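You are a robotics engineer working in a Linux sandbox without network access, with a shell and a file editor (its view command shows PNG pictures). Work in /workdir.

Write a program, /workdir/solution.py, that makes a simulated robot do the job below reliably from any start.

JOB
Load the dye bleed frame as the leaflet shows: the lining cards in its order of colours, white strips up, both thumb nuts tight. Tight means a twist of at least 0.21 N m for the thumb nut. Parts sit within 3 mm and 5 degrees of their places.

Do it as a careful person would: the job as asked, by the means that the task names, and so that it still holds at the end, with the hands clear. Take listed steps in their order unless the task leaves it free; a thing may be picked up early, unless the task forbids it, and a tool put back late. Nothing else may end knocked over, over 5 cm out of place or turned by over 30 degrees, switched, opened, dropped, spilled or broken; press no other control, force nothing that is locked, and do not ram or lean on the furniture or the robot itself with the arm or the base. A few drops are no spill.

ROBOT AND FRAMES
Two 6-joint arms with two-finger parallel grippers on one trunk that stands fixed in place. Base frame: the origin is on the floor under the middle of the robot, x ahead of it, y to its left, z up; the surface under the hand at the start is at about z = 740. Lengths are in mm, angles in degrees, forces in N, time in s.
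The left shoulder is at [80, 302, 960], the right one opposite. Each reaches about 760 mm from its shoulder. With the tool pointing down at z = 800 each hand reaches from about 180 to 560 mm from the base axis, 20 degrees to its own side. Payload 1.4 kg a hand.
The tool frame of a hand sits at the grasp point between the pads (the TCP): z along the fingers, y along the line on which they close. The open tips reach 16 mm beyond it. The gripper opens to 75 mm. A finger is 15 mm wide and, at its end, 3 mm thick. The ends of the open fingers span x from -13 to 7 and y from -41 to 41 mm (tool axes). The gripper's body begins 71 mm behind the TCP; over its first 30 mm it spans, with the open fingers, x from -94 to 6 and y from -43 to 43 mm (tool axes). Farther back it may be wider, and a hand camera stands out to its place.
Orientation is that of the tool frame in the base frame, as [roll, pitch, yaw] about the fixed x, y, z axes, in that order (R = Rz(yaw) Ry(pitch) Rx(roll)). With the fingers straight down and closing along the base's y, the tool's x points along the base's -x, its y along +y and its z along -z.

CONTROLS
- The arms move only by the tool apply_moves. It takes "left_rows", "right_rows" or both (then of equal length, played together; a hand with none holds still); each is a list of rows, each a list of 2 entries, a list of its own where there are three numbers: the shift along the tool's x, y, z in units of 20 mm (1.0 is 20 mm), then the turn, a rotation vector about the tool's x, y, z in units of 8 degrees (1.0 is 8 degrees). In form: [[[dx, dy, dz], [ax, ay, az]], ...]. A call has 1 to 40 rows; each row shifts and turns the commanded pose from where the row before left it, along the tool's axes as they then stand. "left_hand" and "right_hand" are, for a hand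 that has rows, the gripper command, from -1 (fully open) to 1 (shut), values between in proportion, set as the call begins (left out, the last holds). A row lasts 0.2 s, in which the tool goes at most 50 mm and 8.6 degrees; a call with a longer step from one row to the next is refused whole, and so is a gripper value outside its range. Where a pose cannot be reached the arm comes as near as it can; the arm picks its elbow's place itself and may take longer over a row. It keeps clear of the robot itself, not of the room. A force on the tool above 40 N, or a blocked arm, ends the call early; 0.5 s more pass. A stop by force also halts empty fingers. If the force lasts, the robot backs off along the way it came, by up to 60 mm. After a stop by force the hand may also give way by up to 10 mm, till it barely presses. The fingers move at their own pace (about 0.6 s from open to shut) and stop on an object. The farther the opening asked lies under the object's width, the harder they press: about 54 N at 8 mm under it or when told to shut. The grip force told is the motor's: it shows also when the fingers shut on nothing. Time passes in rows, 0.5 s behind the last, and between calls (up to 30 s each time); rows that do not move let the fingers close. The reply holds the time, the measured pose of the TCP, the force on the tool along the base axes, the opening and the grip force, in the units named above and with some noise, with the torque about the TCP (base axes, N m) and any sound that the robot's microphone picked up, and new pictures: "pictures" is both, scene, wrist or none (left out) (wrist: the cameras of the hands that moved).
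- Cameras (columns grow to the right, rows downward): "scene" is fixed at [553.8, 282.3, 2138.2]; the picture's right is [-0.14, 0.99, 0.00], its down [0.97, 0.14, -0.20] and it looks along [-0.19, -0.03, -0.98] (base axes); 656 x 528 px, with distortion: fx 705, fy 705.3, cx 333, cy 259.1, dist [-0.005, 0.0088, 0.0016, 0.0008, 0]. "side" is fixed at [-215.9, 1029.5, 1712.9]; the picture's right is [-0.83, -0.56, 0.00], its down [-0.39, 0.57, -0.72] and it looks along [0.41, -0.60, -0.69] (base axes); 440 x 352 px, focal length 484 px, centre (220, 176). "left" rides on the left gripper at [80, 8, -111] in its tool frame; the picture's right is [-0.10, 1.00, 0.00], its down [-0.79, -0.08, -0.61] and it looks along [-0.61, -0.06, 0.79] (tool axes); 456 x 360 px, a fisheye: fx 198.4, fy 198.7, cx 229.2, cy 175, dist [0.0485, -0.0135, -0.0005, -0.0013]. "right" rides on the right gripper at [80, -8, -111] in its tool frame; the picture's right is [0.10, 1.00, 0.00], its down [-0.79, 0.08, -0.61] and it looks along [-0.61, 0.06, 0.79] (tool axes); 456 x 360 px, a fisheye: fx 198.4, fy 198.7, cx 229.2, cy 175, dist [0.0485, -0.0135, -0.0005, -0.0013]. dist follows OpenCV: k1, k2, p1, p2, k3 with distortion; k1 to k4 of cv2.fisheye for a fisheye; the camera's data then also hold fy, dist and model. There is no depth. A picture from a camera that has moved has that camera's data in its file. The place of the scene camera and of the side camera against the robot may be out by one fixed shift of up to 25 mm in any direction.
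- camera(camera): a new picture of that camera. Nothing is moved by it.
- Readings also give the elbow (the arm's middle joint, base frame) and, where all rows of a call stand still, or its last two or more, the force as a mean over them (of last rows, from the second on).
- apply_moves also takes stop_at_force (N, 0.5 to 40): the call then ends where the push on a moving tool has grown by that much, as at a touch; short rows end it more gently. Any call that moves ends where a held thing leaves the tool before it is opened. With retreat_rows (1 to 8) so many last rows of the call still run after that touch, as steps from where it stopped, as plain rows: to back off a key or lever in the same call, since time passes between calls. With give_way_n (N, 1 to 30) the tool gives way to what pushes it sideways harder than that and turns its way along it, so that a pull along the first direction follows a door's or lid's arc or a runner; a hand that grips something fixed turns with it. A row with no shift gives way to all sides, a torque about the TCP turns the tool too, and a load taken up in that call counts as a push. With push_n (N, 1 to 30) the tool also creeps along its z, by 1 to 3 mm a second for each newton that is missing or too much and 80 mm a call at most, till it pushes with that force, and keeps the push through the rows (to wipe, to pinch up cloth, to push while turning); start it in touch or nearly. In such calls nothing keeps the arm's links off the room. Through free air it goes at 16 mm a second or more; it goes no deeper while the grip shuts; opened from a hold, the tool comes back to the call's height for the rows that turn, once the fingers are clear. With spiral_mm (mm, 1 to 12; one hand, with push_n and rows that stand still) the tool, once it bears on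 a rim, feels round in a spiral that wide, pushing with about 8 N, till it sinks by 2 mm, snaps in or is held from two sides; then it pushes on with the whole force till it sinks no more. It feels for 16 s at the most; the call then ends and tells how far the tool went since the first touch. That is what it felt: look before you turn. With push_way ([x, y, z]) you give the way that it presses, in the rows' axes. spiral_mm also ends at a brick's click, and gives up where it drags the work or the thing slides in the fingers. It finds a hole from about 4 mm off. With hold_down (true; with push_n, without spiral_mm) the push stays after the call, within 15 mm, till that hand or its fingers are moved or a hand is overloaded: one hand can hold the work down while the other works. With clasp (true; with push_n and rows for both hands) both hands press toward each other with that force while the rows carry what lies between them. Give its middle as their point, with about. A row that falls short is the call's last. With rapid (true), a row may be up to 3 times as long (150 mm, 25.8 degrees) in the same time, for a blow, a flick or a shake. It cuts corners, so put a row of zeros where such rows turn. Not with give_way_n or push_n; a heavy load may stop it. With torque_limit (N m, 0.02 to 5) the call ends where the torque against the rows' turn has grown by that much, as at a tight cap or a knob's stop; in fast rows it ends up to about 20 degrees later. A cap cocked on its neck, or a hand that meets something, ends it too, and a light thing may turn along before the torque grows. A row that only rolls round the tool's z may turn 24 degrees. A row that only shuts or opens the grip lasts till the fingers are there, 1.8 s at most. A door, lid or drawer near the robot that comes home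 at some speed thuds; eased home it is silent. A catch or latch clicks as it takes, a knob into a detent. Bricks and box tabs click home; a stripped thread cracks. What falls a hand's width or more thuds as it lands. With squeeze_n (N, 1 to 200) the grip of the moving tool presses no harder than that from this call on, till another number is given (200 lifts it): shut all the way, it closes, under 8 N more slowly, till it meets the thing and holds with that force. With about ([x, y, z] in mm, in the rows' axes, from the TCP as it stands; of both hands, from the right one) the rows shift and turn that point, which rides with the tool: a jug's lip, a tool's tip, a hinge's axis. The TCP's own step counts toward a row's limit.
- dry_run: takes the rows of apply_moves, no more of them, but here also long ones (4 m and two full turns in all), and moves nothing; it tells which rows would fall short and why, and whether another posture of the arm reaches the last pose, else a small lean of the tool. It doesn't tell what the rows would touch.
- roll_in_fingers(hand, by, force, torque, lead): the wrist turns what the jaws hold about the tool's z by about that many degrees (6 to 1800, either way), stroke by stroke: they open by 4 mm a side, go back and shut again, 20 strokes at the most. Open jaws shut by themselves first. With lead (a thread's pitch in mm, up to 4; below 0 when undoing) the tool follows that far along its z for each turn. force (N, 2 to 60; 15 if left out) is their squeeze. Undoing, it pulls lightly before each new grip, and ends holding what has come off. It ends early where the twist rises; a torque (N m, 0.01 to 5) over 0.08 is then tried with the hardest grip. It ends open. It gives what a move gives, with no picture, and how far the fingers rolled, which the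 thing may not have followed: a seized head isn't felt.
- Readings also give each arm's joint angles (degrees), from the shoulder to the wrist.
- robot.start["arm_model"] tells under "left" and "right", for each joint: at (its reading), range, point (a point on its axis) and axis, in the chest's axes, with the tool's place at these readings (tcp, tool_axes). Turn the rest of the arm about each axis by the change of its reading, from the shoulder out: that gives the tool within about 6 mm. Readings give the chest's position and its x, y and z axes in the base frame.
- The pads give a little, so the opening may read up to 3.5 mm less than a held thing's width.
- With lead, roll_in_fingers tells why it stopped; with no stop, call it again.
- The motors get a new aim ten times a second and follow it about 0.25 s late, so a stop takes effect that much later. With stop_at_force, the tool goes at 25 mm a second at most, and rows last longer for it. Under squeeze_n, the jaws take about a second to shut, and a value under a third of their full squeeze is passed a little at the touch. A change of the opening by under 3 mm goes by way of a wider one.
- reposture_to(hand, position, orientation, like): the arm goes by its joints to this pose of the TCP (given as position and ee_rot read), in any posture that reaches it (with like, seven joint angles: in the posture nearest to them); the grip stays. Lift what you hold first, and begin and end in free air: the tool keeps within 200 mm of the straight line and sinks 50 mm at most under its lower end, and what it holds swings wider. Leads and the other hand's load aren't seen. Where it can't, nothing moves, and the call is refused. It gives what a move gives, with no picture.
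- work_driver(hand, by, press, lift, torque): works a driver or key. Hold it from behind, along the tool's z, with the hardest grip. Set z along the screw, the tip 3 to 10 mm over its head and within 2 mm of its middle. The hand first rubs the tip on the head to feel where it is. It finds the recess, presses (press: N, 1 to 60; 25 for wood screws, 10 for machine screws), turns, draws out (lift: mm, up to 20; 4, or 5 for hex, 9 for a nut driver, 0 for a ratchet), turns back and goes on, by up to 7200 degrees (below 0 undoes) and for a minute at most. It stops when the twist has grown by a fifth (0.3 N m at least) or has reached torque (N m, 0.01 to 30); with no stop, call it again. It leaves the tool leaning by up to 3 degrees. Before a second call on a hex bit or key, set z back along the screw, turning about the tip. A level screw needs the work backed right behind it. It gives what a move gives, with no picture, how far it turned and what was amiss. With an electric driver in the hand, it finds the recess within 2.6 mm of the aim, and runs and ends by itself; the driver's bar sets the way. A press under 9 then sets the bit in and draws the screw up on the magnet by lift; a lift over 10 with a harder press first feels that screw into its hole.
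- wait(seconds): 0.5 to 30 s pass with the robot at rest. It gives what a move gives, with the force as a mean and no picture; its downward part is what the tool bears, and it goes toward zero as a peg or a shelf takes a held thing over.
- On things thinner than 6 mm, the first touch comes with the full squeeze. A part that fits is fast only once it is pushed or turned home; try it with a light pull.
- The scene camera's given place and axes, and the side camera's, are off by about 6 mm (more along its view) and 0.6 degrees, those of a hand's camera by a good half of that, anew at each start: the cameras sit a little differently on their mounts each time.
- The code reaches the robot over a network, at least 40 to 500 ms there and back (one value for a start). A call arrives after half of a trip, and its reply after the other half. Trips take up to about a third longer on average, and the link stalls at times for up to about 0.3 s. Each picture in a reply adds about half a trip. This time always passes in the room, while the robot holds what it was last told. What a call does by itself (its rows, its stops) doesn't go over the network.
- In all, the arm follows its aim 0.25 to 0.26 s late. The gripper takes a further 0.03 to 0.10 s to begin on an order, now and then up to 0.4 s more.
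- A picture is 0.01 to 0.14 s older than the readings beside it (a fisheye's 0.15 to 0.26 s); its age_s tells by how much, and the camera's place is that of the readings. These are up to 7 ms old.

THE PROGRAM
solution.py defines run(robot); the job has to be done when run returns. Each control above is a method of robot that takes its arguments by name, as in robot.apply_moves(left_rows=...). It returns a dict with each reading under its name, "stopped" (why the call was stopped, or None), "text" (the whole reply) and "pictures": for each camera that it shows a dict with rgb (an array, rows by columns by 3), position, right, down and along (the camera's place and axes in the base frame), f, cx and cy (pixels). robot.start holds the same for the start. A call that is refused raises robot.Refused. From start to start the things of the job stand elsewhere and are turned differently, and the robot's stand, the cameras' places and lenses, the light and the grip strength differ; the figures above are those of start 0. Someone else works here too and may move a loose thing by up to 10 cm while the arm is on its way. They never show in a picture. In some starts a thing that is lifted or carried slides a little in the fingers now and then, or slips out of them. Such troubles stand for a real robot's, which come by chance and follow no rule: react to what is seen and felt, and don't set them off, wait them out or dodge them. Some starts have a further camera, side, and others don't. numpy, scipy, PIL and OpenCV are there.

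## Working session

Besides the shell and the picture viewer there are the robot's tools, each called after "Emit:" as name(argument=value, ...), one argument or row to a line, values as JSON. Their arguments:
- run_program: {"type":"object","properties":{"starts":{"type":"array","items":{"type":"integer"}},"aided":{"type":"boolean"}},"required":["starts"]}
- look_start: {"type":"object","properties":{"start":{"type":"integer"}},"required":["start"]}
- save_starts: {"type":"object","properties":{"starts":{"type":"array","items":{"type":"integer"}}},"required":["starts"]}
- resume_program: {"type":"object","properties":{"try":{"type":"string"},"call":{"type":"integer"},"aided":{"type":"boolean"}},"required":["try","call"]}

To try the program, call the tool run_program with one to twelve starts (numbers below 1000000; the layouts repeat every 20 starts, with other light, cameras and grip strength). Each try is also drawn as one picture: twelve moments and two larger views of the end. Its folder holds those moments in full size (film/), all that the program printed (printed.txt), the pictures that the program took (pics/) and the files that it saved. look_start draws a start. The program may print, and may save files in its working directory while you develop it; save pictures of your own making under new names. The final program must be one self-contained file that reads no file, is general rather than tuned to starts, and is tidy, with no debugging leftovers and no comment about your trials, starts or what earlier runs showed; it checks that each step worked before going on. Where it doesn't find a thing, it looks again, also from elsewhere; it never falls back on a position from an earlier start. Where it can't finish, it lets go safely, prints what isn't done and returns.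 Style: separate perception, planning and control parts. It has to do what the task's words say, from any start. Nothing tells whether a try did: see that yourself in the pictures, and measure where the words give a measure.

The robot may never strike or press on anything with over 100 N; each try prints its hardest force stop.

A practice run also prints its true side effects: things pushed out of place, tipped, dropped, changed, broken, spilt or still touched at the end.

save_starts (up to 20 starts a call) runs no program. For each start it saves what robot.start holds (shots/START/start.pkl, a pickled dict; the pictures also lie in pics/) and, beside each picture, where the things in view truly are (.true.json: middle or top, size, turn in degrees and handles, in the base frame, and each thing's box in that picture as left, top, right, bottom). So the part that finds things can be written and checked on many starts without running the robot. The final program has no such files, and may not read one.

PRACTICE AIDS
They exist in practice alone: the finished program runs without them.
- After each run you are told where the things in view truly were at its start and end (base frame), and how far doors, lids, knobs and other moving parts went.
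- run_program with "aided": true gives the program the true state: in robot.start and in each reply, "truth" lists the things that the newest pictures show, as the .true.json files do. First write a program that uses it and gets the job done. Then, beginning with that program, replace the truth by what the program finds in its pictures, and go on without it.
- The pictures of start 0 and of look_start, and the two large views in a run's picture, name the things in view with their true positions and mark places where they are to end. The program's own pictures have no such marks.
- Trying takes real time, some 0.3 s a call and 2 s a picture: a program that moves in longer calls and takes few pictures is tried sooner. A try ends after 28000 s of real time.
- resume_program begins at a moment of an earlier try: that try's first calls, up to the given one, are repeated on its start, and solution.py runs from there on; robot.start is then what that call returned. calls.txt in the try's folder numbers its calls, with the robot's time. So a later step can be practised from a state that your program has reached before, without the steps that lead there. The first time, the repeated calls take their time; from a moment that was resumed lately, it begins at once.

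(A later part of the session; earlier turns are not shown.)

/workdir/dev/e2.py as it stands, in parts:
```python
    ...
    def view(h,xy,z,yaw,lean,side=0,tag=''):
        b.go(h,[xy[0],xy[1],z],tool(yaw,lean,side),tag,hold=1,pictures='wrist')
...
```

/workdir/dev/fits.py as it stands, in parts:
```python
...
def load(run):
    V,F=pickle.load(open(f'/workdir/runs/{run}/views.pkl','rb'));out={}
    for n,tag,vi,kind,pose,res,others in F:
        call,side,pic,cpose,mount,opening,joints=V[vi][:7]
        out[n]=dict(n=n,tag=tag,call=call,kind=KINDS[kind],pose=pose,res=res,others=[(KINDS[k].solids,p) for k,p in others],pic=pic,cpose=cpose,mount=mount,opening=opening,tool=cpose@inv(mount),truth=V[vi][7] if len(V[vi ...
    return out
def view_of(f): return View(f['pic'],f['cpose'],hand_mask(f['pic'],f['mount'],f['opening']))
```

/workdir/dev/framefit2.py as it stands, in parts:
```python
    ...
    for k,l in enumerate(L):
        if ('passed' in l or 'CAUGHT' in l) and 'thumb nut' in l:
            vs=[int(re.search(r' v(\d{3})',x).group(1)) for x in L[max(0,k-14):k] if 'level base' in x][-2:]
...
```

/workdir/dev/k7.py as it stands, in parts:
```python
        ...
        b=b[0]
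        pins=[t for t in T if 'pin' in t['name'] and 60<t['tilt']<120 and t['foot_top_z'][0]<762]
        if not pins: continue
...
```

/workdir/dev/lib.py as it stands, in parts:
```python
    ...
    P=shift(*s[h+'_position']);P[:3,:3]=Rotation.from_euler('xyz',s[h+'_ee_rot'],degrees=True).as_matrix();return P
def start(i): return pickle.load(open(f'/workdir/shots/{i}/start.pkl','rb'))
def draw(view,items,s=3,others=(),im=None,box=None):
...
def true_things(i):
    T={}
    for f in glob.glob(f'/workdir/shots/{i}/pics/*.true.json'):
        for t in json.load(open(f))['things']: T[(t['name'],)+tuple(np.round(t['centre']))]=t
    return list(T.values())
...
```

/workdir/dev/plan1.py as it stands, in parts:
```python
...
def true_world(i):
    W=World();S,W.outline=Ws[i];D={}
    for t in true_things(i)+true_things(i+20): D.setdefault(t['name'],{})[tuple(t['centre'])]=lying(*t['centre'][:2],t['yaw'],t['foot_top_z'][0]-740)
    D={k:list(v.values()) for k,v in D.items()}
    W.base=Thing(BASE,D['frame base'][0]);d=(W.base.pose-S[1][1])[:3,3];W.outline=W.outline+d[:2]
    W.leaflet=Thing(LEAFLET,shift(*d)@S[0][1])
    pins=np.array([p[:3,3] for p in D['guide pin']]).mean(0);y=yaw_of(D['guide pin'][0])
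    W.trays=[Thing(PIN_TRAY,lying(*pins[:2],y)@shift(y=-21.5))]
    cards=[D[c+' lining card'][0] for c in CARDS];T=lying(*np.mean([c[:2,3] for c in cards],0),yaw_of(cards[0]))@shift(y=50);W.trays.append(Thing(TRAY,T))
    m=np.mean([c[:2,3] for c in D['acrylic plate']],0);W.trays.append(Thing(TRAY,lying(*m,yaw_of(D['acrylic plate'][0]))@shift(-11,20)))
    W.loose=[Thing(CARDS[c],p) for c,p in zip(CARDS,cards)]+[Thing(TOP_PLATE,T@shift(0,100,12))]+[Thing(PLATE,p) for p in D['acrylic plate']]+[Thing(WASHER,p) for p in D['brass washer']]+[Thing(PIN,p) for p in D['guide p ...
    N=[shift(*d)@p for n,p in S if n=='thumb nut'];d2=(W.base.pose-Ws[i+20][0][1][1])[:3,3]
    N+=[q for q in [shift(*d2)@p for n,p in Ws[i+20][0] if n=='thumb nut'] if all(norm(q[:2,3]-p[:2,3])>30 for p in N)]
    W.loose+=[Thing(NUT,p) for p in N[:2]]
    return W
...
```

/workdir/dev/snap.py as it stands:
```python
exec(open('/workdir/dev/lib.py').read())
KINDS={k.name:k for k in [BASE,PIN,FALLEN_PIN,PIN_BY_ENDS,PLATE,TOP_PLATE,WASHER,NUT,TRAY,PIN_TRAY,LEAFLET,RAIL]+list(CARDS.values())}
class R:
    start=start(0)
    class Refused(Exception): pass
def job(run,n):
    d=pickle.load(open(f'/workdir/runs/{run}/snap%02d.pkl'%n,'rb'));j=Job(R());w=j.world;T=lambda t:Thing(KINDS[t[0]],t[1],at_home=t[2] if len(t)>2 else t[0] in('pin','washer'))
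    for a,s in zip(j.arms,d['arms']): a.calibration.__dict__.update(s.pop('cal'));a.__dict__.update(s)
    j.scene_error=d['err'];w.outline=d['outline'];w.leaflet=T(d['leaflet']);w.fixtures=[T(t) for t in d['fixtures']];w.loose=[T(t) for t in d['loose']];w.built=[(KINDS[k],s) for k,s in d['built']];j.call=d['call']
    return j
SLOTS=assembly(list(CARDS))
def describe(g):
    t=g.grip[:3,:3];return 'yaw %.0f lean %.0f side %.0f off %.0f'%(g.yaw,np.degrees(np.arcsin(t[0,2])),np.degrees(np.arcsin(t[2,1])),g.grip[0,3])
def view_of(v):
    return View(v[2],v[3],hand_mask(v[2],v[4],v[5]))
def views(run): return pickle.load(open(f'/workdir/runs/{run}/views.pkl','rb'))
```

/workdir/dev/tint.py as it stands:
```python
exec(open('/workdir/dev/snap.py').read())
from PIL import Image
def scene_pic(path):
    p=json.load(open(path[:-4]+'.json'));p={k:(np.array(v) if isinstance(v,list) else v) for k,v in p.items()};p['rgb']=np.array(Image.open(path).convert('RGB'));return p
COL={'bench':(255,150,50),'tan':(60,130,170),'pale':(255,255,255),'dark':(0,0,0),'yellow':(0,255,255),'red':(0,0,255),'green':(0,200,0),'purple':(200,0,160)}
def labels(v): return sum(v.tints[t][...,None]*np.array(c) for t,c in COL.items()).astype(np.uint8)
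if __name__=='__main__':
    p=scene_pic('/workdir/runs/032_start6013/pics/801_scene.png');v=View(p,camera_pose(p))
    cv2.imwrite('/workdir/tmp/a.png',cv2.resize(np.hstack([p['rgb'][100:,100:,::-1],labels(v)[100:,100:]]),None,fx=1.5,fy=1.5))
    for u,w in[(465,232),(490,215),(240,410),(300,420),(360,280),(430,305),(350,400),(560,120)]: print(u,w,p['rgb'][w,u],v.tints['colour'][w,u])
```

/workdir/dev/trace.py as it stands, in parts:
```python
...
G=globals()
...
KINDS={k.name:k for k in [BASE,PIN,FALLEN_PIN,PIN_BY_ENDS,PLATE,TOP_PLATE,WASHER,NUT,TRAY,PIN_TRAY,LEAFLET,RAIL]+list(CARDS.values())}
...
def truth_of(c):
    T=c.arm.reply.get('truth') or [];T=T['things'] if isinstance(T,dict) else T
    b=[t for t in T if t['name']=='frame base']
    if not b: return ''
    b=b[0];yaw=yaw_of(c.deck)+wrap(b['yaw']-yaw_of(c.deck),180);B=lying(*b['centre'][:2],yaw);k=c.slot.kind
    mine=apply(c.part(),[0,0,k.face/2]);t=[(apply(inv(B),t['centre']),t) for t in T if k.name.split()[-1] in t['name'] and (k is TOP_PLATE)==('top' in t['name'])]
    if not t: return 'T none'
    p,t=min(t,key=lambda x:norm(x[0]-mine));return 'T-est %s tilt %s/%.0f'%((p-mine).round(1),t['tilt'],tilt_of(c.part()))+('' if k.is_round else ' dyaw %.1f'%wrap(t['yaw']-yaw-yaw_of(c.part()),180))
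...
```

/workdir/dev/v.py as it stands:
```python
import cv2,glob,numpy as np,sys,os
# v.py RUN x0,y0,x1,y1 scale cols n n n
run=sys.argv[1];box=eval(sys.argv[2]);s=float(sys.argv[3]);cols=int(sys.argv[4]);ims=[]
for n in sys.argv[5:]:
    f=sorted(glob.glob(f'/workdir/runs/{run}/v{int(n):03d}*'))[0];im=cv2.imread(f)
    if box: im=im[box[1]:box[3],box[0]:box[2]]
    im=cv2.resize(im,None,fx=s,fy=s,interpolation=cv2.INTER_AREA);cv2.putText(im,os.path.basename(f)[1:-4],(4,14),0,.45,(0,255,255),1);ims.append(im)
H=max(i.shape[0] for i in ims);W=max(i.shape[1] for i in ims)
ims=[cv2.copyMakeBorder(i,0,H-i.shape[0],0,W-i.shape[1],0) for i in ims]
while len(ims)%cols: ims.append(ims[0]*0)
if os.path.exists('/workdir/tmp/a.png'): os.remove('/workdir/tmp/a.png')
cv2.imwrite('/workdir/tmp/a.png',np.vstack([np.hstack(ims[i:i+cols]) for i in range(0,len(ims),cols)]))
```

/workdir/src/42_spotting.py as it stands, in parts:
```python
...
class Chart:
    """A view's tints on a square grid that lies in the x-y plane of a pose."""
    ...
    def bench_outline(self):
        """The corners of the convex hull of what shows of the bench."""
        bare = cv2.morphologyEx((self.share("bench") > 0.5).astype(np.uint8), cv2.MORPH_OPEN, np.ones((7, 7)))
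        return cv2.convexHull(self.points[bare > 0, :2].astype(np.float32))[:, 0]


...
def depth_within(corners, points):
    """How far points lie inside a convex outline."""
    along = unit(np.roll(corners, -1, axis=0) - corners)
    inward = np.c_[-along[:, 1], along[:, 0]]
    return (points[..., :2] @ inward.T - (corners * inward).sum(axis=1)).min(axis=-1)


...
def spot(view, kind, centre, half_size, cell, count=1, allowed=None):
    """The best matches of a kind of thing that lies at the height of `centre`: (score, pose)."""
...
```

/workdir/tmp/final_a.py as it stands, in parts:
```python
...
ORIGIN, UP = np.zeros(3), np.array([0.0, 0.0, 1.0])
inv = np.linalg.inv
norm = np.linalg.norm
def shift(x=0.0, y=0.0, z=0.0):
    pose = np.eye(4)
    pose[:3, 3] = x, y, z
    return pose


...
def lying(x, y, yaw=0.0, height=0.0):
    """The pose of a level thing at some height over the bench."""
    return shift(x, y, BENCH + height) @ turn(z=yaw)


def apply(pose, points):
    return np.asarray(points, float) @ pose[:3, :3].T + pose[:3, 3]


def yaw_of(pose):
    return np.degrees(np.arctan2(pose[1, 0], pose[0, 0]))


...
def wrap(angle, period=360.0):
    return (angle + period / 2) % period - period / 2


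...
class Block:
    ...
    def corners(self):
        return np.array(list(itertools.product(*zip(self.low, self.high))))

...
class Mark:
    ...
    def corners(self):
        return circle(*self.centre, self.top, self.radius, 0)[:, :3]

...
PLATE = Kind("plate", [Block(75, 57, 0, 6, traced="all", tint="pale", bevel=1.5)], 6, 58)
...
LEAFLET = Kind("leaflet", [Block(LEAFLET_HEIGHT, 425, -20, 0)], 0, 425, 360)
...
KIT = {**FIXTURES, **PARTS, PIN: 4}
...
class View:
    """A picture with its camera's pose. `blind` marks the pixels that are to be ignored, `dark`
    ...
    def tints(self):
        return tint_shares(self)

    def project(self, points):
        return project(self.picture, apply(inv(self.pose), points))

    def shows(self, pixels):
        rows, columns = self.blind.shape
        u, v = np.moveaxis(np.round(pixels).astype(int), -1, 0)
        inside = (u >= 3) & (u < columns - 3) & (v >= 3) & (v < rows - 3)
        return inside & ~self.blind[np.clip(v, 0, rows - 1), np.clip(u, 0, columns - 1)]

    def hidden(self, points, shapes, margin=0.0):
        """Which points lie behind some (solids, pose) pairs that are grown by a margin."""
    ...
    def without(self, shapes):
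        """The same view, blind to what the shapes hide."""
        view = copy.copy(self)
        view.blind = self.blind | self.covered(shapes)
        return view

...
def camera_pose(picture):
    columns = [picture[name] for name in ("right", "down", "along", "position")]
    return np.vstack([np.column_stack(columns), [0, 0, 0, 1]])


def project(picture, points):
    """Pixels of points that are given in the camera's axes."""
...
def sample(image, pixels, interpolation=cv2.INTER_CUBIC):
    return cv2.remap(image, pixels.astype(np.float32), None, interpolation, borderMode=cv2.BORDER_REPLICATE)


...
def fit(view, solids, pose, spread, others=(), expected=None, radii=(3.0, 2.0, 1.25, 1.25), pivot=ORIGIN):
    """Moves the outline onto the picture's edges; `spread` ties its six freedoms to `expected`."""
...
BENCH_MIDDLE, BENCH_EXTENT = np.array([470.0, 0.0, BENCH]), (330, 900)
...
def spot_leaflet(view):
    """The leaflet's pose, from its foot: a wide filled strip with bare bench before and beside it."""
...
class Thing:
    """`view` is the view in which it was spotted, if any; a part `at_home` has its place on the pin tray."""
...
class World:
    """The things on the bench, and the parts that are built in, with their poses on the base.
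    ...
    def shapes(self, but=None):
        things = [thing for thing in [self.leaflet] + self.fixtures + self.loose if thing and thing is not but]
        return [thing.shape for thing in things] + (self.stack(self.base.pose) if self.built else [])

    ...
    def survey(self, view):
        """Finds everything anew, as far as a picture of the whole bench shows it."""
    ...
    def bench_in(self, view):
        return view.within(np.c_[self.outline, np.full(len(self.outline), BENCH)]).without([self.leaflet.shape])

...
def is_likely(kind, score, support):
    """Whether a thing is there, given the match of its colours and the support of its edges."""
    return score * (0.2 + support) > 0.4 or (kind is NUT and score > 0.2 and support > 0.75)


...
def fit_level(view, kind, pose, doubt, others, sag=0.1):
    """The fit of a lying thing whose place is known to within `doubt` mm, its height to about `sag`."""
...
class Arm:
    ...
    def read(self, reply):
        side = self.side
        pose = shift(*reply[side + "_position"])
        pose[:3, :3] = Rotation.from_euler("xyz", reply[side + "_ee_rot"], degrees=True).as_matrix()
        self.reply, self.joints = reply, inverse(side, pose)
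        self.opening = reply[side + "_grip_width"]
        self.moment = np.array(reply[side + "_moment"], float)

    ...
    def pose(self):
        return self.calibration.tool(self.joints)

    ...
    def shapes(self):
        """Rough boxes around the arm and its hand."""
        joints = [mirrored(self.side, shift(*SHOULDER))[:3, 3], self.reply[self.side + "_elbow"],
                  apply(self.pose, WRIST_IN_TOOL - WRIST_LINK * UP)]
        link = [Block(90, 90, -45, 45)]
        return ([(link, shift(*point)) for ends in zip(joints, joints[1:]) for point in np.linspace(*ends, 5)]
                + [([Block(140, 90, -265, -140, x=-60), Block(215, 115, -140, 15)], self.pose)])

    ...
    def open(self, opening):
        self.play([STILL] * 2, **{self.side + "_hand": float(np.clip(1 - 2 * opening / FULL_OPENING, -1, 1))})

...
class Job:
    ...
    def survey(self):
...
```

Emit:
save_starts(
  starts=[3000,3001,3002,3003,3004,3005,3006,3007,3008,3009,3010,3011,3012,3013,3014,3015,3016,3017,3018,3019],
)

```text
shots/3000: start.pkl, pics/000_scene.true.json, pics/000_right.true.json, pics/000_left.true.json, pics/000_side.true.json
shots/3001: start.pkl, pics/000_scene.true.json, pics/000_right.true.json, pics/000_left.true.json, pics/000_side.true.json
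shots/3002: start.pkl, pics/000_scene.true.json, pics/000_right.true.json, pics/000_left.true.json, pics/000_side.true.json
shots/3003: start.pkl, pics/000_scene.true.json, pics/000_right.true.json, pics/000_left.true.json, pics/000_side.true.json
shots/3004: start.pkl, pics/000_scene.true.json, pics/000_right.true.json, pics/000_left.true.json, pics/000_side.true.json
shots/3005: start.pkl, pics/000_scene.true.json, pics/000_right.true.json, pics/000_left.true.json, pics/000_side.true.json
shots/3006: start.pkl, pics/000_scene.true.json, pics/000_right.true.json, pics/000_left.true.json, pics/000_side.true.json
shots/3007: start.pkl, pics/000_scene.true.json, pics/000_right.true.json, pics/000_left.true.json, pics/000_side.true.json
shots/3008: start.pkl, pics/000_scene.true.json, pics/000_right.true.json, pics/000_left.true.json, pics/000_side.true.json
shots/3009: start.pkl, pics/000_scene.true.json, pics/000_right.true.json, pics/000_left.true.json, pics/000_side.true.json
shots/3010: start.pkl, pics/000_scene.true.json, pics/000_right.true.json, pics/000_left.true.json, pics/000_side.true.json
shots/3011: start.pkl, pics/000_scene.true.json, pics/000_right.true.json, pics/000_left.true.json, pics/000_side.true.json
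shots/3012: start.pkl, pics/000_scene.true.json, pics/000_right.true.json, pics/000_left.true.json, pics/000_side.true.json
shots/3013: start.pkl, pics/000_scene.true.json, pics/000_right.true.json, pics/000_left.true.json, pics/000_side.true.json
shots/3014: start.pkl, pics/000_scene.true.json, pics/000_right.true.json, pics/000_left.true.json, pics/000_side.true.json
shots/3015: start.pkl, pics/000_scene.true.json, pics/000_right.true.json, pics/000_left.true.json, pics/000_side.true.json
shots/3016: start.pkl, pics/000_scene.true.json, pics/000_right.true.json, pics/000_left.true.json, pics/000_side.true.json
shots/3017: start.pkl, pics/000_scene.true.json, pics/000_right.true.json, pics/000_left.true.json, pics/000_side.true.json
shots/3018: start.pkl, pics/000_scene.true.json, pics/000_right.true.json, pics/000_left.true.json, pics/000_side.true.json
shots/3019: start.pkl, pics/000_scene.true.json, pics/000_right.true.json, pics/000_left.true.json, pics/000_side.true.json
```

```bash
cd /workdir; cat src/60_control.py
```

```text
# ======================================================================================
# Control: one arm, moved in true bench coordinates in spite of its joints' friction.
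# ======================================================================================

ROW_SHIFT, ROW_TURN, MOST_ROWS = 20.0, 8.0, 40
STILL = [[0.0, 0.0, 0.0], [0.0, 0.0, 0.0]]
JOINT_SCATTER = np.array([0.07, 0.17, 0.22, 0.17, 0.12, 0.10])
JOINT_SETS = [np.array(moving) for moving in itertools.product([False, True], repeat=6) if any(moving)]


class Arm:
    """Keeps track of the commanded pose and learns how far each joint trails its command.
    `load` is the part in the fingers, with its pose in the tool frame."""

    def __init__(self, robot, side):
        self.robot, self.side = robot, side
        self.calibration = Calibration(side)
        self.lead_up = np.array([0.21, 0.66, 0.40, 0.22, 0.24, 0.25])
        self.lead_down = np.array([-0.21, -0.90, -0.58, -0.36, -0.24, -0.25])
        self.read(robot.start)
        self.aim, self.aim_known = forward(side, self.joints), True
        self.load = None

    def read(self, reply):
        side = self.side
        pose = shift(*reply[side + "_position"])
        pose[:3, :3] = Rotation.from_euler("xyz", reply[side + "_ee_rot"], degrees=True).as_matrix()
        self.reply, self.joints = reply, inverse(side, pose)
        self.opening = reply[side + "_grip_width"]
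        self.moment = np.array(reply[side + "_moment"], float)

    @property
    def pose(self):
        return self.calibration.tool(self.joints)

    @property
    def load_shape(self):
        return self.load.kind.solids, self.pose @ self.load.pose

    def shapes(self):
        """Rough boxes around the arm and its hand."""
        joints = [mirrored(self.side, shift(*SHOULDER))[:3, 3], self.reply[self.side + "_elbow"],
                  apply(self.pose, WRIST_IN_TOOL - WRIST_LINK * UP)]
        link = [Block(90, 90, -45, 45)]
        return ([(link, shift(*point)) for ends in zip(joints, joints[1:]) for point in np.linspace(*ends, 5)]
                + [([Block(140, 90, -265, -140, x=-60), Block(215, 115, -140, 15)], self.pose)])

    def spheres(self):
        hand = hand_spheres(3 * round(self.opening / 3))
        return np.vstack([hand, moved_spheres(self.load.pose, part_spheres(self.load.kind))]) if self.load else hand

    def is_parked(self):
        return np.abs(self.joints - PARKED).max() < 5

    def holds(self, kind):
        return -4 < self.opening - kind.width < 0.8

    def look(self):
        self.play([STILL], pictures="wrist")
        picture, mount = self.reply["pictures"][self.side], self.calibration.mount
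        return View(picture, self.pose @ mount, hand_mask(picture, mount, self.opening))

    def watch_load(self, view, hidden_by=(), clear=False):
        """Checks how the load sits in the fingers. Only a `clear` view may refine what is known."""
        if not self.holds(self.load.kind):
            raise Trouble(f"the {self.load.kind.name} has left the fingers")
        steady, slid = fit_held(view, self.load.kind, self.load_shape[1], hidden_by)
        if slid or (clear and steady.support > LEAST_SUPPORT):
            self.load.pose = inv(self.pose) @ (slid or steady).pose

    def rows_to(self, joints):
        """Rows that take the commanded pose to these joint angles, rounded as the robot rounds."""
        goal, rows = forward(self.side, joints.clip(JOINT_LOW + 0.3, JOINT_HIGH - 0.3)), []
        step = as_step(inv(self.aim) @ goal)
        for left in range(int(max(norm(step[:3]) / 48, norm(step[3:]) / 8.3)) + 1, 0, -1):
            step = as_step(inv(self.aim) @ goal) / left
            step = np.r_[step[:3].round(1), step[3:].round(2)]
            self.aim = self.aim @ motion(step)
            rows.append([(step[:3] / ROW_SHIFT).tolist(), (step[3:] / ROW_TURN).tolist()])
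        return rows

    def play(self, rows, **options):
        for first in range(0, len(rows), MOST_ROWS):
            self.read(self.robot.apply_moves(**{self.side + "_rows": rows[first:first + MOST_ROWS]}, **options))
            if self.reply["stopped"]:
                self.aim, self.aim_known = forward(self.side, self.joints), False
                raise Trouble(f"the {self.side} arm was stopped: {self.reply['stopped']}")

    def take_aim(self):
        """After a stop, makes the commanded pose known again. The hand must be in free air."""
        self.aim, self.aim_known = forward(self.side, self.joints + self.lead(0)), True
        self.read(self.robot.reposture_to(
            hand=self.side, position=self.aim[:3, 3].tolist(),
            orientation=Rotation.from_matrix(self.aim[:3, :3]).as_euler("xyz", degrees=True).tolist()))

    def lead(self, way):
        """By how much the command must lead joints that move up (1), down (-1) or stay (0)."""
        return (self.lead_up + self.lead_down) / 2 + way * (self.lead_up - self.lead_down) / 2

    def learn_lead(self, way):
        surprise = (inverse(self.side, self.aim) - self.joints - self.lead(way)).clip(-0.4, 0.4)
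        surprise *= 0.12 * np.abs(way)
        self.lead_up += surprise * np.where(way > 0, 1.0, 0.4)
        self.lead_down += surprise * np.where(way < 0, 1.0, 0.4)

    def follow(self, path, in_touch=False):
        """Moves through joint angles, one row each."""
        rows, trailing, start = [], self.joints, self.joints
        for joints in path:
            trailing = trailing.clip(joints - 0.12, joints + 0.12)
            way = (joints - trailing) / 0.12
            rows += self.rows_to(joints + self.lead(way))
        self.play(rows)
        if self.aim_known and not in_touch:
            self.learn_lead(np.sign(way) * (way * (joints - start) > 1.5))

    def glide(self, goal, stride=8.0, in_touch=False):
        """Moves the tool straight to a pose, by `stride` mm a row."""
        self.follow([self.calibration.joints(pose) for pose in straight(self.pose, goal, stride)], in_touch)

    def rise(self, height, stride=8.0):
        self.follow(np.linspace(self.joints, raised(self, self.joints, height), int(height / stride) + 2)[1:], True)

    def miss(self, goal, point):
        """What is left of the way to a pose: the shift of a point of the tool, and the turn."""
        return np.r_[apply(goal, point) - apply(self.pose, point), as_step(goal @ inv(self.pose))[3:]]

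    def effects(self, point):
        return self.calibration.effects(self.joints, apply(self.pose, point))

    def aiming_miss(self, goal, point, hover):
        """The miss that would be left if the shoulder alone lowered the point to the pose, and
        the joints' effects on it. Its third entry is the miss of the height of hovering."""
        effects, along_dip = self.effects(point), np.eye(6)
        along_dip[:2, 2] = -effects[:2, 1] / effects[2, 1]
        return along_dip @ self.miss(goal, point) + [0, 0, hover, 0, 0, 0], along_dip @ effects

    def settle(self, goal, point, tolerance, hover=0.0, tries=10):
        """Brings a point of the tool to where the pose has it, moving as few joints as will do."""
        for attempt in range(tries + 1):
            miss, effects = self.aiming_miss(goal, point, hover)
            if within(miss / tolerance / (1 + 0.05 * attempt)):
                return True
            if attempt < tries:
                step = steadiest_step(effects / np.reshape(tolerance, (6, 1)), miss / tolerance)
                self.nudge(step)
        return False

    def nudge(self, step):
        goal = self.joints + step + self.lead(np.sign(step))
        self.play(self.rows_to((inverse(self.side, self.aim) + goal) / 2) + self.rows_to(goal))

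    def dip(self, point, height):
        """Lowers a point of the tool to a height by the shoulder alone, which strays least."""
        step = np.zeros(6)
        step[1] = (BENCH + height - apply(self.pose, point)[2]) / self.effects(point)[2, 1]
        self.follow([self.joints + share * step for share in (0.25, 0.5, 0.75, 1.0)], in_touch=True)

    def open(self, opening):
        self.play([STILL] * 2, **{self.side + "_hand": float(np.clip(1 - 2 * opening / FULL_OPENING, -1, 1))})

    def let_go(self):
        kind, self.load = self.load.kind, None
        self.open(kind.width + 10)

    def shut(self, squeeze):
        self.play([STILL] * 9, squeeze_n=squeeze, **{self.side + "_hand": 1.0})


def straight(start, goal, stride):
    shifted, turned = goal[:3, 3] - start[:3, 3], as_step(goal @ inv(start))[3:]
    count = int(max(norm(shifted) / stride, norm(turned) / min(7.0, stride / 2))) + 1
    return [shift(*(start[:3, 3] + share * shifted)) @ turn(*(share * turned)) @ shift(*-start[:3, 3]) @ start
            for share in np.arange(1, count + 1) / count]


def within(miss):
    """Whether a miss, in units of its tolerances, is small enough."""
    return max(norm(miss[:2]), abs(miss[2]), norm(miss[3:5]), abs(miss[5])) < 1


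def steadiest_step(effects, miss):
    """The joint step that leaves the least miss, counting the scatter of every joint it moves."""
    scatter = np.square(effects * JOINT_SCATTER).sum(axis=0)
    best_cost, best = np.inf, None
    for moving in JOINT_SETS:
        step = np.zeros(6)
        used = effects[:, moving]
        step[moving] = np.linalg.solve(used.T @ used + 0.02 * np.eye(moving.sum()), used.T @ miss)
        cost = np.square(miss - effects @ step).sum() + scatter[moving].sum()
        if cost < best_cost:
            best_cost, best = cost, step
    return best
```

```bash
cd /workdir; cat > dev/surv.py <<'EOF'
import sys,os,collections
ARGS=sys.argv[1:];__name__0=__name__;__name__='x'
exec(open('/workdir/dev/tint.py').read())
def truth(i):
    T={}
    for f in glob.glob(f'/workdir/shots/{i}/pics/*.true.json'):
        for t in json.load(open(f))['things']: T[t['name'],tuple(t['centre'])]=t
    return list(T.values())
def name_of(t):
    n=t['name']
    return {'frame base':'base','acrylic plate':'plate'}.get(n,n.replace('lining ',''))
def scene_view(i):
    R.start=start(i);j=Job(R());p=R.start['pictures']['scene']
    return View(p,camera_pose(p)).without([s for a in j.arms for s in a.shapes()])
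def one(i):
    cv2.setNumThreads(1)
    v=scene_view(i);w=World();w.survey(v);T=truth(i)
    F=[t for t in w.fixtures+w.loose if not t.at_home]
    d=[np.array(t['centre'][:2])-f.pose[:2,3] for f in F for t in T if name_of(t)==f.kind.name and f.kind.name not in('plate','thumb nut','tray')]
    off=np.median(d,0) if d else np.zeros(2);out=[]
    for f in F:
        c=[norm(np.array(t['centre'][:2])-f.pose[:2,3]-off) for t in T if name_of(t)==f.kind.name]
        out.append((f.kind.name,min(c) if c else 999,len(c),f.pose))
    miss=[]
    for t in T:
        if name_of(t) in KINDS and name_of(t) not in('pin','washer') and not any(f.kind.name==name_of(t) and norm(np.array(t['centre'][:2])-f.pose[:2,3]-off)<22 for f in F):
            k=KINDS[name_of(t)];P=lying(*(np.array(t['centre'][:2])-off),t['yaw'],t['foot_top_z'][0]-740)
            miss.append((name_of(t),v.shows(v.project(apply(P,k.solids[0].corners()))).mean()))
    return i,out,miss
IDS=sorted(int(x) for x in os.listdir('/workdir/shots'))
if __name__0=='__main__':
    import multiprocessing as mp
    ids=[int(a) for a in ARGS] or IDS
    res=mp.Pool(2).map(one,ids);pickle.dump(res,open('/workdir/tmp/surv.pkl','wb'));G=collections.Counter();M=collections.Counter()
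    for i,out,miss in res:
        g=[(n,int(d),c) for n,d,c,_ in out if d>22 and c>=KIT[KINDS[n]]];m=[n for n,s in miss if s>.99]
        G.update(n for n,_,_ in g);M.update(m)
        if g or m: print(i,'ghost',g,'missed',m)
    print('ghosts',dict(G),'missed',dict(M))
EOF
python3 -c "
import json,glob,collections
c=collections.Counter()
for f in glob.glob('/workdir/shots/600[0-3]/pics/*.true.json'):
    c.update(t['name'] for t in json.load(open(f))['things'])
print(c)"; time OMP_NUM_THREADS=1 python3 dev/surv.py
```

```text
Counter({'acrylic plate': 80, 'guide pin': 64, 'brass washer': 32, 'frame base': 16, 'red lining card': 16, 'green lining card': 16, 'yellow lining card': 16, 'purple lining card': 16})Traceback (most recent call last):
  File "/workdir/dev/surv.py", line 34, in <module>
    res=mp.Pool(2).map(one,ids);pickle.dump(res,open('/workdir/tmp/surv.pkl','wb'));G=collections.Counter();M=collections.Counter()
    return self._map_async(func, iterable, mapstar, chunksize).get()
           ~~~~~~~~~~~~~~~~~~~~~~~~~~~~~~~~~~~~~~~~~~~~~~~~~~~~~~~^^
    raise self._value
    put(task)
    ~~~^^^^^^
    self._send_bytes(_ForkingPickler.dumps(obj))
                     ~~~~~~~~~~~~~~~~~~~~~^^^^^
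    cls(buf, protocol).dump(obj)
    ~~~~~~~~~~~~~~~~~~~~~~~^^^^^
_pickle.PicklingError: Can't pickle <function one at 0x7f12201e5d00>: import of module 'x' failed

real	0m0.614s
user	0m0.384s
sys	0m0.122s
```

```bash
cd /workdir; python3 - <<'EOF'
s=open('dev/surv.py').read()
a=s.index('def one(i)');
s=s[:a]+'''__name__=__name__0
def one(i):
    cv2.setNumThreads(1)
    v=scene_view(i);w=World();w.survey(v);T=truth(i)
    F=[t for t in w.fixtures+w.loose if not t.at_home]
    d=[np.array(t['centre'][:2])-f.pose[:2,3] for f in F for t in T if name_of(t)==f.kind.name and f.kind.name!='plate']
    off=np.median(d,0) if d else np.zeros(2)
    return i,[(f.kind.name,f.pose[:2,3]+off,yaw_of(f.pose)) for f in F],off
def pseudo(res):
    P={}
    for L in range(20):
        P[L]=[(name_of(t),np.array(t['centre'][:2]),t['yaw']) for t in truth(L) if name_of(t) in KINDS]
        for n in('top plate','thumb nut','tray','pin tray'):
            C=[x for i,o,_ in res if i%20==L for x in o if x[0]==n]
            for _ in range(KIT[KINDS[n]]):
                if not C: break
                b=max(C,key=lambda a:sum(norm(a[1]-c[1])<15 for c in C));near=[c for c in C if norm(b[1]-c[1])<15]
                P[L].append((n,np.median([c[1] for c in near],0),b[2]));C=[c for c in C if norm(b[1]-c[1])>25]
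    return P
IDS=sorted(int(x) for x in os.listdir('/workdir/shots'))
if __name__=='__main__':
    import multiprocessing as mp
    ids=[int(a) for a in ARGS] or IDS
    res=mp.Pool(2).map(one,ids);pickle.dump(res,open('/workdir/tmp/surv.pkl','wb'));G=collections.Counter();M=collections.Counter()
    if not os.path.exists('/workdir/tmp/pseudo.pkl'): pickle.dump(pseudo(res),open('/workdir/tmp/pseudo.pkl','wb'))
    P=pickle.load(open('/workdir/tmp/pseudo.pkl','rb'))
    for i,out,off in res:
        same=lambda a,b:a[0]==b[0] and norm(a[1]-b[1])<20 and (KINDS[a[0]].is_round or abs(wrap(a[2]-b[2],KINDS[a[0]].period))<12)
        g=[f[0] for f in out if not any(same(f,t) for t in P[i%20])];m=[t for t in P[i%20] if not any(same(f,t) for f in out)]
        if m:
            v=scene_view(i);m=[t[0] for t in m if v.shows(v.project(apply(lying(*(t[1]-off),t[2],8),KINDS[t[0]].solids[0].corners()))).mean()>.99]
        G.update(g);M.update(m)
        if g or m: print(i,'ghost',g,'missed',m)
    print('ghosts',dict(G),'missed',dict(M))
'''
open('dev/surv.py','w').write(s)
EOF
time OMP_NUM_THREADS=1 python3 dev/surv.py
```

```text
0 ghost ['tray'] missed []
3 ghost ['plate', 'plate'] missed []
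5 ghost ['washer'] missed []
13 ghost ['plate'] missed []
16 ghost ['tray'] missed []
18 ghost [] missed ['pin tray']
19 ghost [] missed ['red card', 'plate', 'plate', 'plate', 'plate', 'purple card', 'plate']
24 ghost ['plate'] missed []
26 ghost ['plate'] missed []
29 ghost [] missed ['thumb nut']
31 ghost [] missed ['thumb nut']
1021 ghost ['plate'] missed []
1031 ghost [] missed ['thumb nut']
1033 ghost ['plate'] missed []
1034 ghost ['plate'] missed []
3003 ghost ['base', 'plate'] missed []
3009 ghost ['plate'] missed ['plate']
3010 ghost ['plate'] missed []
3019 ghost ['plate'] missed []
4001 ghost ['plate'] missed []
4003 ghost ['base', 'plate'] missed []
4010 ghost ['plate'] missed ['plate']
4015 ghost ['washer'] missed []
4018 ghost [] missed ['pin tray']
5009 ghost ['plate'] missed ['plate']
5011 ghost ['plate'] missed []
5015 ghost ['washer'] missed []
6006 ghost ['plate'] missed []
6009 ghost [] missed ['purple card']
6013 ghost ['plate', 'plate', 'plate'] missed ['plate', 'plate']
6017 ghost [] missed ['thumb nut']
ghosts {'tray': 2, 'plate': 21, 'washer': 3, 'base': 2} missed {'pin tray': 2, 'red card': 1, 'plate': 10, 'purple card': 2, 'thumb nut': 4}
real	9m26.936s
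user	17m46.891s
sys	0m18.690s
```

```bash
cd /workdir; cat > dev/stand.py <<'EOF'
import sys
A=sys.argv[1:];sys.argv=sys.argv[:1];__name__='x'
exec(open('/workdir/dev/surv.py').read());__name__='__main__'
def sides(view,kind,pose,w=0.6):
    half=kind.solids[0].high[:2];chart=Chart(view,pose@shift(z=kind.face),half+12,2)
    local=apply(inv(pose),chart.points)[...,:2];colour=sample(view.tints['colour'],chart.pixels,cv2.INTER_LINEAR)
    inside=chart.seen&(np.abs(local)<half-4).all(-1)
    if inside.sum()<20: return [np.nan]*4
    c=norm((colour-np.median(colour[inside],0))*[1,1,w],axis=-1);out=[]
    for a in(0,1):
        for s in(1,-1):
            band=chart.seen&(s*local[...,a]>half[a]+4)&(np.abs(local[...,1-a])<half[1-a])
            out.append(np.median(c[band]) if band.sum()>10 else np.nan)
    return out
P=pickle.load(open('/workdir/tmp/pseudo.pkl','rb'));RES={i:(o,off) for i,o,off in pickle.load(open('/workdir/tmp/surv.pkl','rb'))}
def one(i):
    cv2.setNumThreads(1);v=scene_view(i);o,off=RES[i];out=[]
    outline=Chart(v,shift(*BENCH_MIDDLE),BENCH_EXTENT,4).bench_outline();w=World();w.outline=outline;w.leaflet=Thing(LEAFLET,spot_leaflet(v));v=w.bench_in(v)
    v=v.without([(KINDS[n].solids,lying(*(p-off),y,0 if n=='base' else 12)) for n,p,y in o if n not in('plate','tray','pin tray')])
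    al=lambda pts:(depth_within(outline,pts)>4)&~v.hidden(pts,[w.leaflet.shape])
    for score,pose in spot(v,PLATE,BENCH_MIDDLE+12*UP,BENCH_EXTENT,3,10,al):
        f=fit_level(v,PLATE,pose,4,[]);real=any(t[0]=='plate' and norm(t[1]-off-f.pose[:2,3])<20 and abs(wrap(t[2]-yaw_of(f.pose),180))<12 for t in P[i%20])
        out.append((i,real,score,f.support,sides(v,PLATE,f.pose),f.pose))
    return out
if A[0]=='scene':
    import multiprocessing as mp
    r=sum(mp.Pool(2).map(one,IDS),[]);pickle.dump(r,open('/workdir/tmp/stand.pkl','wb'))
    for real in(True,False):
        x=sorted((np.nanmin(c[4]),c[0],c[2],c[3]) for c in r if c[1]==real and is_likely(PLATE,c[2],c[3]))
        print(real,len(x),np.array(x[:25] if real else x[-25:]))
    print('unlikely real',np.array([(np.nanmin(c[4]),c[0],c[2],c[3]) for c in r if c[1] and not is_likely(PLATE,c[2],c[3])]))
else:
    x=[]
    for run in A:
        V,F=views(run)
        for f in F:
            if f[1]=='level' and f[3]=='plate':
                v=view_of(V[f[2]]);s=fit(v,PLATE.solids,f[5],[.1]*6,radii=(1.25,)).support
                if s>.45: x.append((np.nanmin(sides(v,PLATE,f[5])),int(run[-4:]),f[0],s))
    print(len(x),np.array(sorted(x)[:30]))
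EOF
time OMP_NUM_THREADS=1 python3 dev/stand.py $(cd runs; ls -d 032_* 029_*) 2>&1 | tail -32; time OMP_NUM_THREADS=1 python3 dev/stand.py scene 2>&1 | grep -v Warn
```

```text
279 [[   0.03 6013.    369.      0.57]
 [   0.05 6013.    385.      0.51]
 [   0.05 6013.    295.      0.49]
 [   0.06 6013.    346.      0.49]
 [   0.06 6013.    368.      0.71]
 [   0.07 6001.    216.      0.6 ]
 [   0.08 6013.    296.      0.64]
 [   0.12 6013.    382.      0.47]
 [   0.15 5007.    124.      0.92]
 [   0.15 6014.    245.      0.95]
 [   0.15 5007.    123.      0.96]
 [   0.15 6014.    109.      0.91]
 [   0.16 6013.    302.      0.92]
 [   0.16 6014.    201.      0.89]
 [   0.16 5001.    232.      0.97]
 [   0.16 6017.    110.      0.95]
 [   0.16 6014.    110.      0.89]
 [   0.16 5013.    311.      0.9 ]
 [   0.16 6017.    206.      0.92]
 [   0.16 5001.    190.      0.95]
 [   0.16 5007.    214.      0.87]
 [   0.16 5013.    310.      0.83]
 [   0.16 6011.    233.      0.87]
 [   0.16 6002.    306.      0.96]
 [   0.16 5003.    113.      0.98]
 [   0.17 6014.    202.      0.89]
 [   0.17 5001.    231.      0.94]
 [   0.17 6010.    255.      1.  ]
 [   0.17 5006.    271.      0.97]
 [   0.17 5006.    122.      0.97]]
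  x=sorted((np.nanmin(c[4]),c[0],c[2],c[3]) for c in r if c[1]==real and is_likely(PLATE,c[2],c[3]))
True 588 [[   0.03 3009.      0.83    0.79]
 [   0.12 6013.      0.54    0.8 ]
 [   0.14 6013.      0.65    0.59]
 [   0.15 5003.      0.73    1.  ]
 [   0.16   35.      0.85    0.92]
 [   0.16 6014.      0.71    1.  ]
 [   0.16   35.      0.99    0.79]
 [   0.17 5003.      0.99    1.  ]
 [   0.18 3009.      0.43    1.  ]
 [   0.18   10.      0.91    0.95]
 [   0.19 3010.      1.07    1.  ]
 [   0.19 5003.      1.1     1.  ]
 [   0.19   36.      1.03    0.95]
 [   0.19 5007.      0.91    0.98]
 [   0.19 5003.      0.98    0.98]
 [   0.2    27.      1.06    0.98]
 [   0.2  4010.      1.11    0.97]
 [   0.2    36.      1.04    1.  ]
 [   0.2  5015.      0.91    0.99]
 [   0.2  3015.      1.13    1.  ]
 [   0.2  5007.      1.06    0.99]
 [   0.2  6010.      0.96    0.99]
 [   0.21 3015.      1.22    1.  ]
 [   0.21 1034.      0.9     1.  ]
 [   0.21 5015.      1.02    0.99]]
False 35 [[   0.11 6013.      0.49    0.67]
 [   0.11 6013.      0.66    0.55]
 [   0.16 4001.      0.54    0.66]
 [   0.17 6013.      0.82    0.67]
 [   0.19 3010.      0.71    0.39]
 [   0.22 4010.      0.93    0.57]
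 [   0.24 1034.      0.87    0.75]
 [   0.26 5011.      0.76    0.55]
 [   0.27    3.      0.97    0.29]
 [   0.29    3.      0.75    0.76]
 [   0.29   24.      0.8     0.7 ]
 [   0.31   26.      1.      0.55]
 [   0.32   19.      1.31    0.81]
 [   0.35   13.      0.83    0.71]
 [    nan 1031.      0.48    0.76]
 [    nan 1031.      0.43    0.89]
 [   0.34 1033.      0.81    0.68]
 [    nan 3015.      0.53    0.73]
 [    nan 3015.      0.39    0.97]
 [   0.3  3019.      0.66    0.64]
 [   0.32 4003.      0.82    0.45]
 [   0.34 5003.      0.5     0.93]
 [    nan 5007.      0.47    0.8 ]
 [    nan 5013.      0.43    0.77]
 [    nan 6013.      0.49    1.  ]]
unlikely real [[   0.3     4.      0.27    1.  ]
 [   0.28 4014.      0.31    0.81]]
real	0m31.200s
user	0m28.574s
sys	0m2.290s

real	1m11.515s
user	2m12.753s
sys	0m4.538s
```

```bash
cd /workdir; cat src/45_calibration.py; sed -n 556,574p runs/032_start6013/out.txt | cut -c1-200; grep -h "cal right\|cal left" runs/032_start6013/out.txt | tail -30 | head -0; python3 dev/v.py 032_start6013 None 0.8 3 352 354 355 357 295 296; cp tmp/a.png tmp/b.png;  python3 dev/v.py 032_start6001 None 0.8 3 216
```

```text
# ======================================================================================
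# Perception: the arm's own errors, from things of known shape that lie still on the bench.
# ======================================================================================

JOINT_PLAY = np.array([0.2, 0.1, 0.1, 0.15, 0.25, 0.15])


class Calibration:
    """By how much an arm's joint readings are off, and where its camera truly sits. The arm that
    `leads` tells where things are; the other one's `origin` is shifted so as to agree with it."""

    def __init__(self, side, leads=True):
        self.side, self.leads, self.done = side, leads, False
        self.offsets, self.mount, self.origin = np.zeros(6), camera_mount(side), np.eye(4)
        self.mount_steps, self.sightings = [], []

    def tool(self, joints):
        return self.origin @ forward(self.side, joints + self.offsets)

    def joints(self, pose):
        return inverse(self.side, inv(self.origin) @ pose) - self.offsets

    def effects(self, joints, point):
        return joint_effects(self.side, joints + self.offsets, point - self.origin[:3, 3])

    def finger_mount(self):
        step = np.median(self.mount_steps, axis=0) if self.mount_steps else np.zeros(6)
        return camera_mount(self.side) @ motion(step)

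    def see_fingers(self, picture, opening):
        mount, support = measure_mount(picture, self.side, opening)
        if support > LEAST_SUPPORT:
            self.mount_steps.append(as_step(inv(camera_mount(self.side)) @ mount))
        if not self.sightings:
            self.mount = self.finger_mount()

    def add(self, thing, joints, view, found):
        """Notes a fit of a thing, weighted by its edges and by the play of the joints."""
        effects = np.kron(np.eye(2), found.pose[:3, :3].T) @ self.effects(joints, found.pose[:3, 3]) * JOINT_PLAY
        covariance = (inv(found.information + 1e-3 * np.eye(6)) + effects @ effects.T
                      + np.diag([0.3, 0.3, 0.4, 0.1, 0.1, 0.1]) ** 2)
        self.sightings.append((thing, joints, inv(view.pose) @ found.pose, np.linalg.cholesky(inv(covariance)).T))

    def solve(self, expected):
        """Updates the errors, given the things' rough poses; gives their poses and each look's misfit."""
        slack, doubt = (0.01, 25) if self.leads else (30, 5)
        spread = np.r_[[1.5] * 6, 0.25, 0.25, 0.3, [0.15] * 3, slack, slack, [doubt, doubt, doubt / 5] * len(expected)]
        by_fingers = self.finger_mount()

        def unpack(x):
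            poses = {thing: pose @ shift(*step[:2]) @ turn(z=step[2])
                     for (thing, pose), step in zip(expected.items(), x[14:].reshape(-1, 3))}
            return x[:6], turn(*x[9:12]) @ by_fingers @ shift(*x[6:9]), shift(*x[12:14]), poses

        def misfits(x):
            offsets, mount, origin, poses = unpack(x)
            return np.concatenate([x / spread] + [
                weight @ as_step(inv(origin @ forward(self.side, joints + offsets) @ mount @ seen) @ poses[thing])
                for thing, joints, seen, weight in self.sightings])

        result = least_squares(misfits, 0 * spread, loss="soft_l1", f_scale=2.0, x_scale=spread, max_nfev=60)
        self.offsets, self.mount, self.origin, poses = unpack(result.x)
        return poses, norm(result.fun[len(spread):].reshape(-1, 6), axis=1)

    def refine(self, expected):
        """Solves for the errors without the looks that disagree; gives the poses of the things seen."""
        while True:
            poses, misfits = self.solve({thing: expected[thing] for thing, *_ in self.sightings})
            if misfits.max() < 8 or len(misfits) < 3:
                return poses
            del self.sightings[misfits.argmax()]


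def camera_error(view, seen, known):
    """The change of a fixed camera's pose that takes things from where it saw them to where they are."""
    before, after = (np.vstack([apply(poses[thing], thing.kind.solids[0].corners()) for thing in known])
                     for poses in (seen, known))

    def misfits(step):
        pixels = project(view.picture, apply(inv(view.pose @ motion(step)), after))
        return np.r_[(pixels - view.project(before)).ravel() / 2, step / [15, 15, 15, 0.6, 0.6, 0.6]]

    return motion(least_squares(misfits, np.zeros(6), loss="soft_l1").x)


1012.4 #580       at [ 0.3 -0.  39.4] 
1012.4 #580   let go at [ 0.29 -0.02 38.91  0.08  0.1   0.06] [-0.4 -0.4  1. ]
1018.1 #583     level base [ 1.14 -0.1   0.39 -0.12  0.15 -0.03] sup 0.93 ev 114 z 0.4 v263
1018.1 #583     seated plate [-0.05  0.17  1.11 -0.35  0.39  0.05] sup 0.78 ev 47 z 37.5 v264
1018.1 #583 === FILL 9 yellow card
1031.5 #587 sight tray [ -1.79 -15.99  -4.27   1.51  -0.48  -4.2 ] 0.63 v265
1031.5 #587   cal right [ 1.56 -0.2  -0.31 -0.8   0.48 -1.86] [-14.22 -13.15] misfit 0.2 [ 4.   -2.16 -3.64  0.09  0.05 -0.19] 1
1036.5 #589 sight tray NONE v266
1043.6 #591 sight tray [ 1.9   0.24  3.33 -3.62  1.33  0.92] 0.76 v267
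1043.6 #591   cal right [ 0.3  -0.6   0.9   0.1  -1.32 -3.03] [-1.29 -6.84] misfit 13.2 [ 4.95 -2.02 -3.65  0.13 -0.27 -0.5 ] 3
1048.6 #593 sight tray [ 0.07 -0.1   2.48 -1.95 -1.37  0.59] 0.86 v268
1048.6 #593   cal right [ 0.56 -1.24  2.44  0.52 -0.8  -2.34] [ 8.67 -4.45] misfit 20.2 [ 4.02 -1.78 -3.58  0.21  0.05 -0.25] 4
1048.6 #593   cal right [ 0.81 -0.41  1.12  1.33 -0.96 -1.75] [ 9.48 -5.47] misfit 5.0 [ 3.64 -1.64 -3.54  0.25  0.15 -0.13] 4
1053.9 #595 sight tray [-0.57  6.29  0.97 -0.03 -0.45 -0.38] 0.61 v269
1053.9 #595   cal right [ 0.84  0.16  0.29  1.87 -0.66 -1.93] [ 9.57 -3.38] misfit 7.6 [ 3.6  -2.05 -3.47  0.13  0.17 -0.08] 5
1059.2 #597 sight pin tray [-5.32 -6.32  9.36  1.09 -0.43 -0.83] 0.93 v270
1059.2 #597   cal right [ 0.49  0.47 -0.07  1.91 -1.25 -2.25] [12.64 -5.48] misfit 8.3 [ 3.57 -2.28 -3.53  0.06  0.16 -0.11] 6
1059.2 #597   cal right [ 0.85  0.16  0.3   1.85 -0.67 -1.9 ] [ 9.61 -3.49] misfit 7.6 [ 3.59 -2.05 -3.48  0.15  0.16 -0.11] 6
1059.2 #597 !!! TROUBLE the right arm's looks do not agree
```

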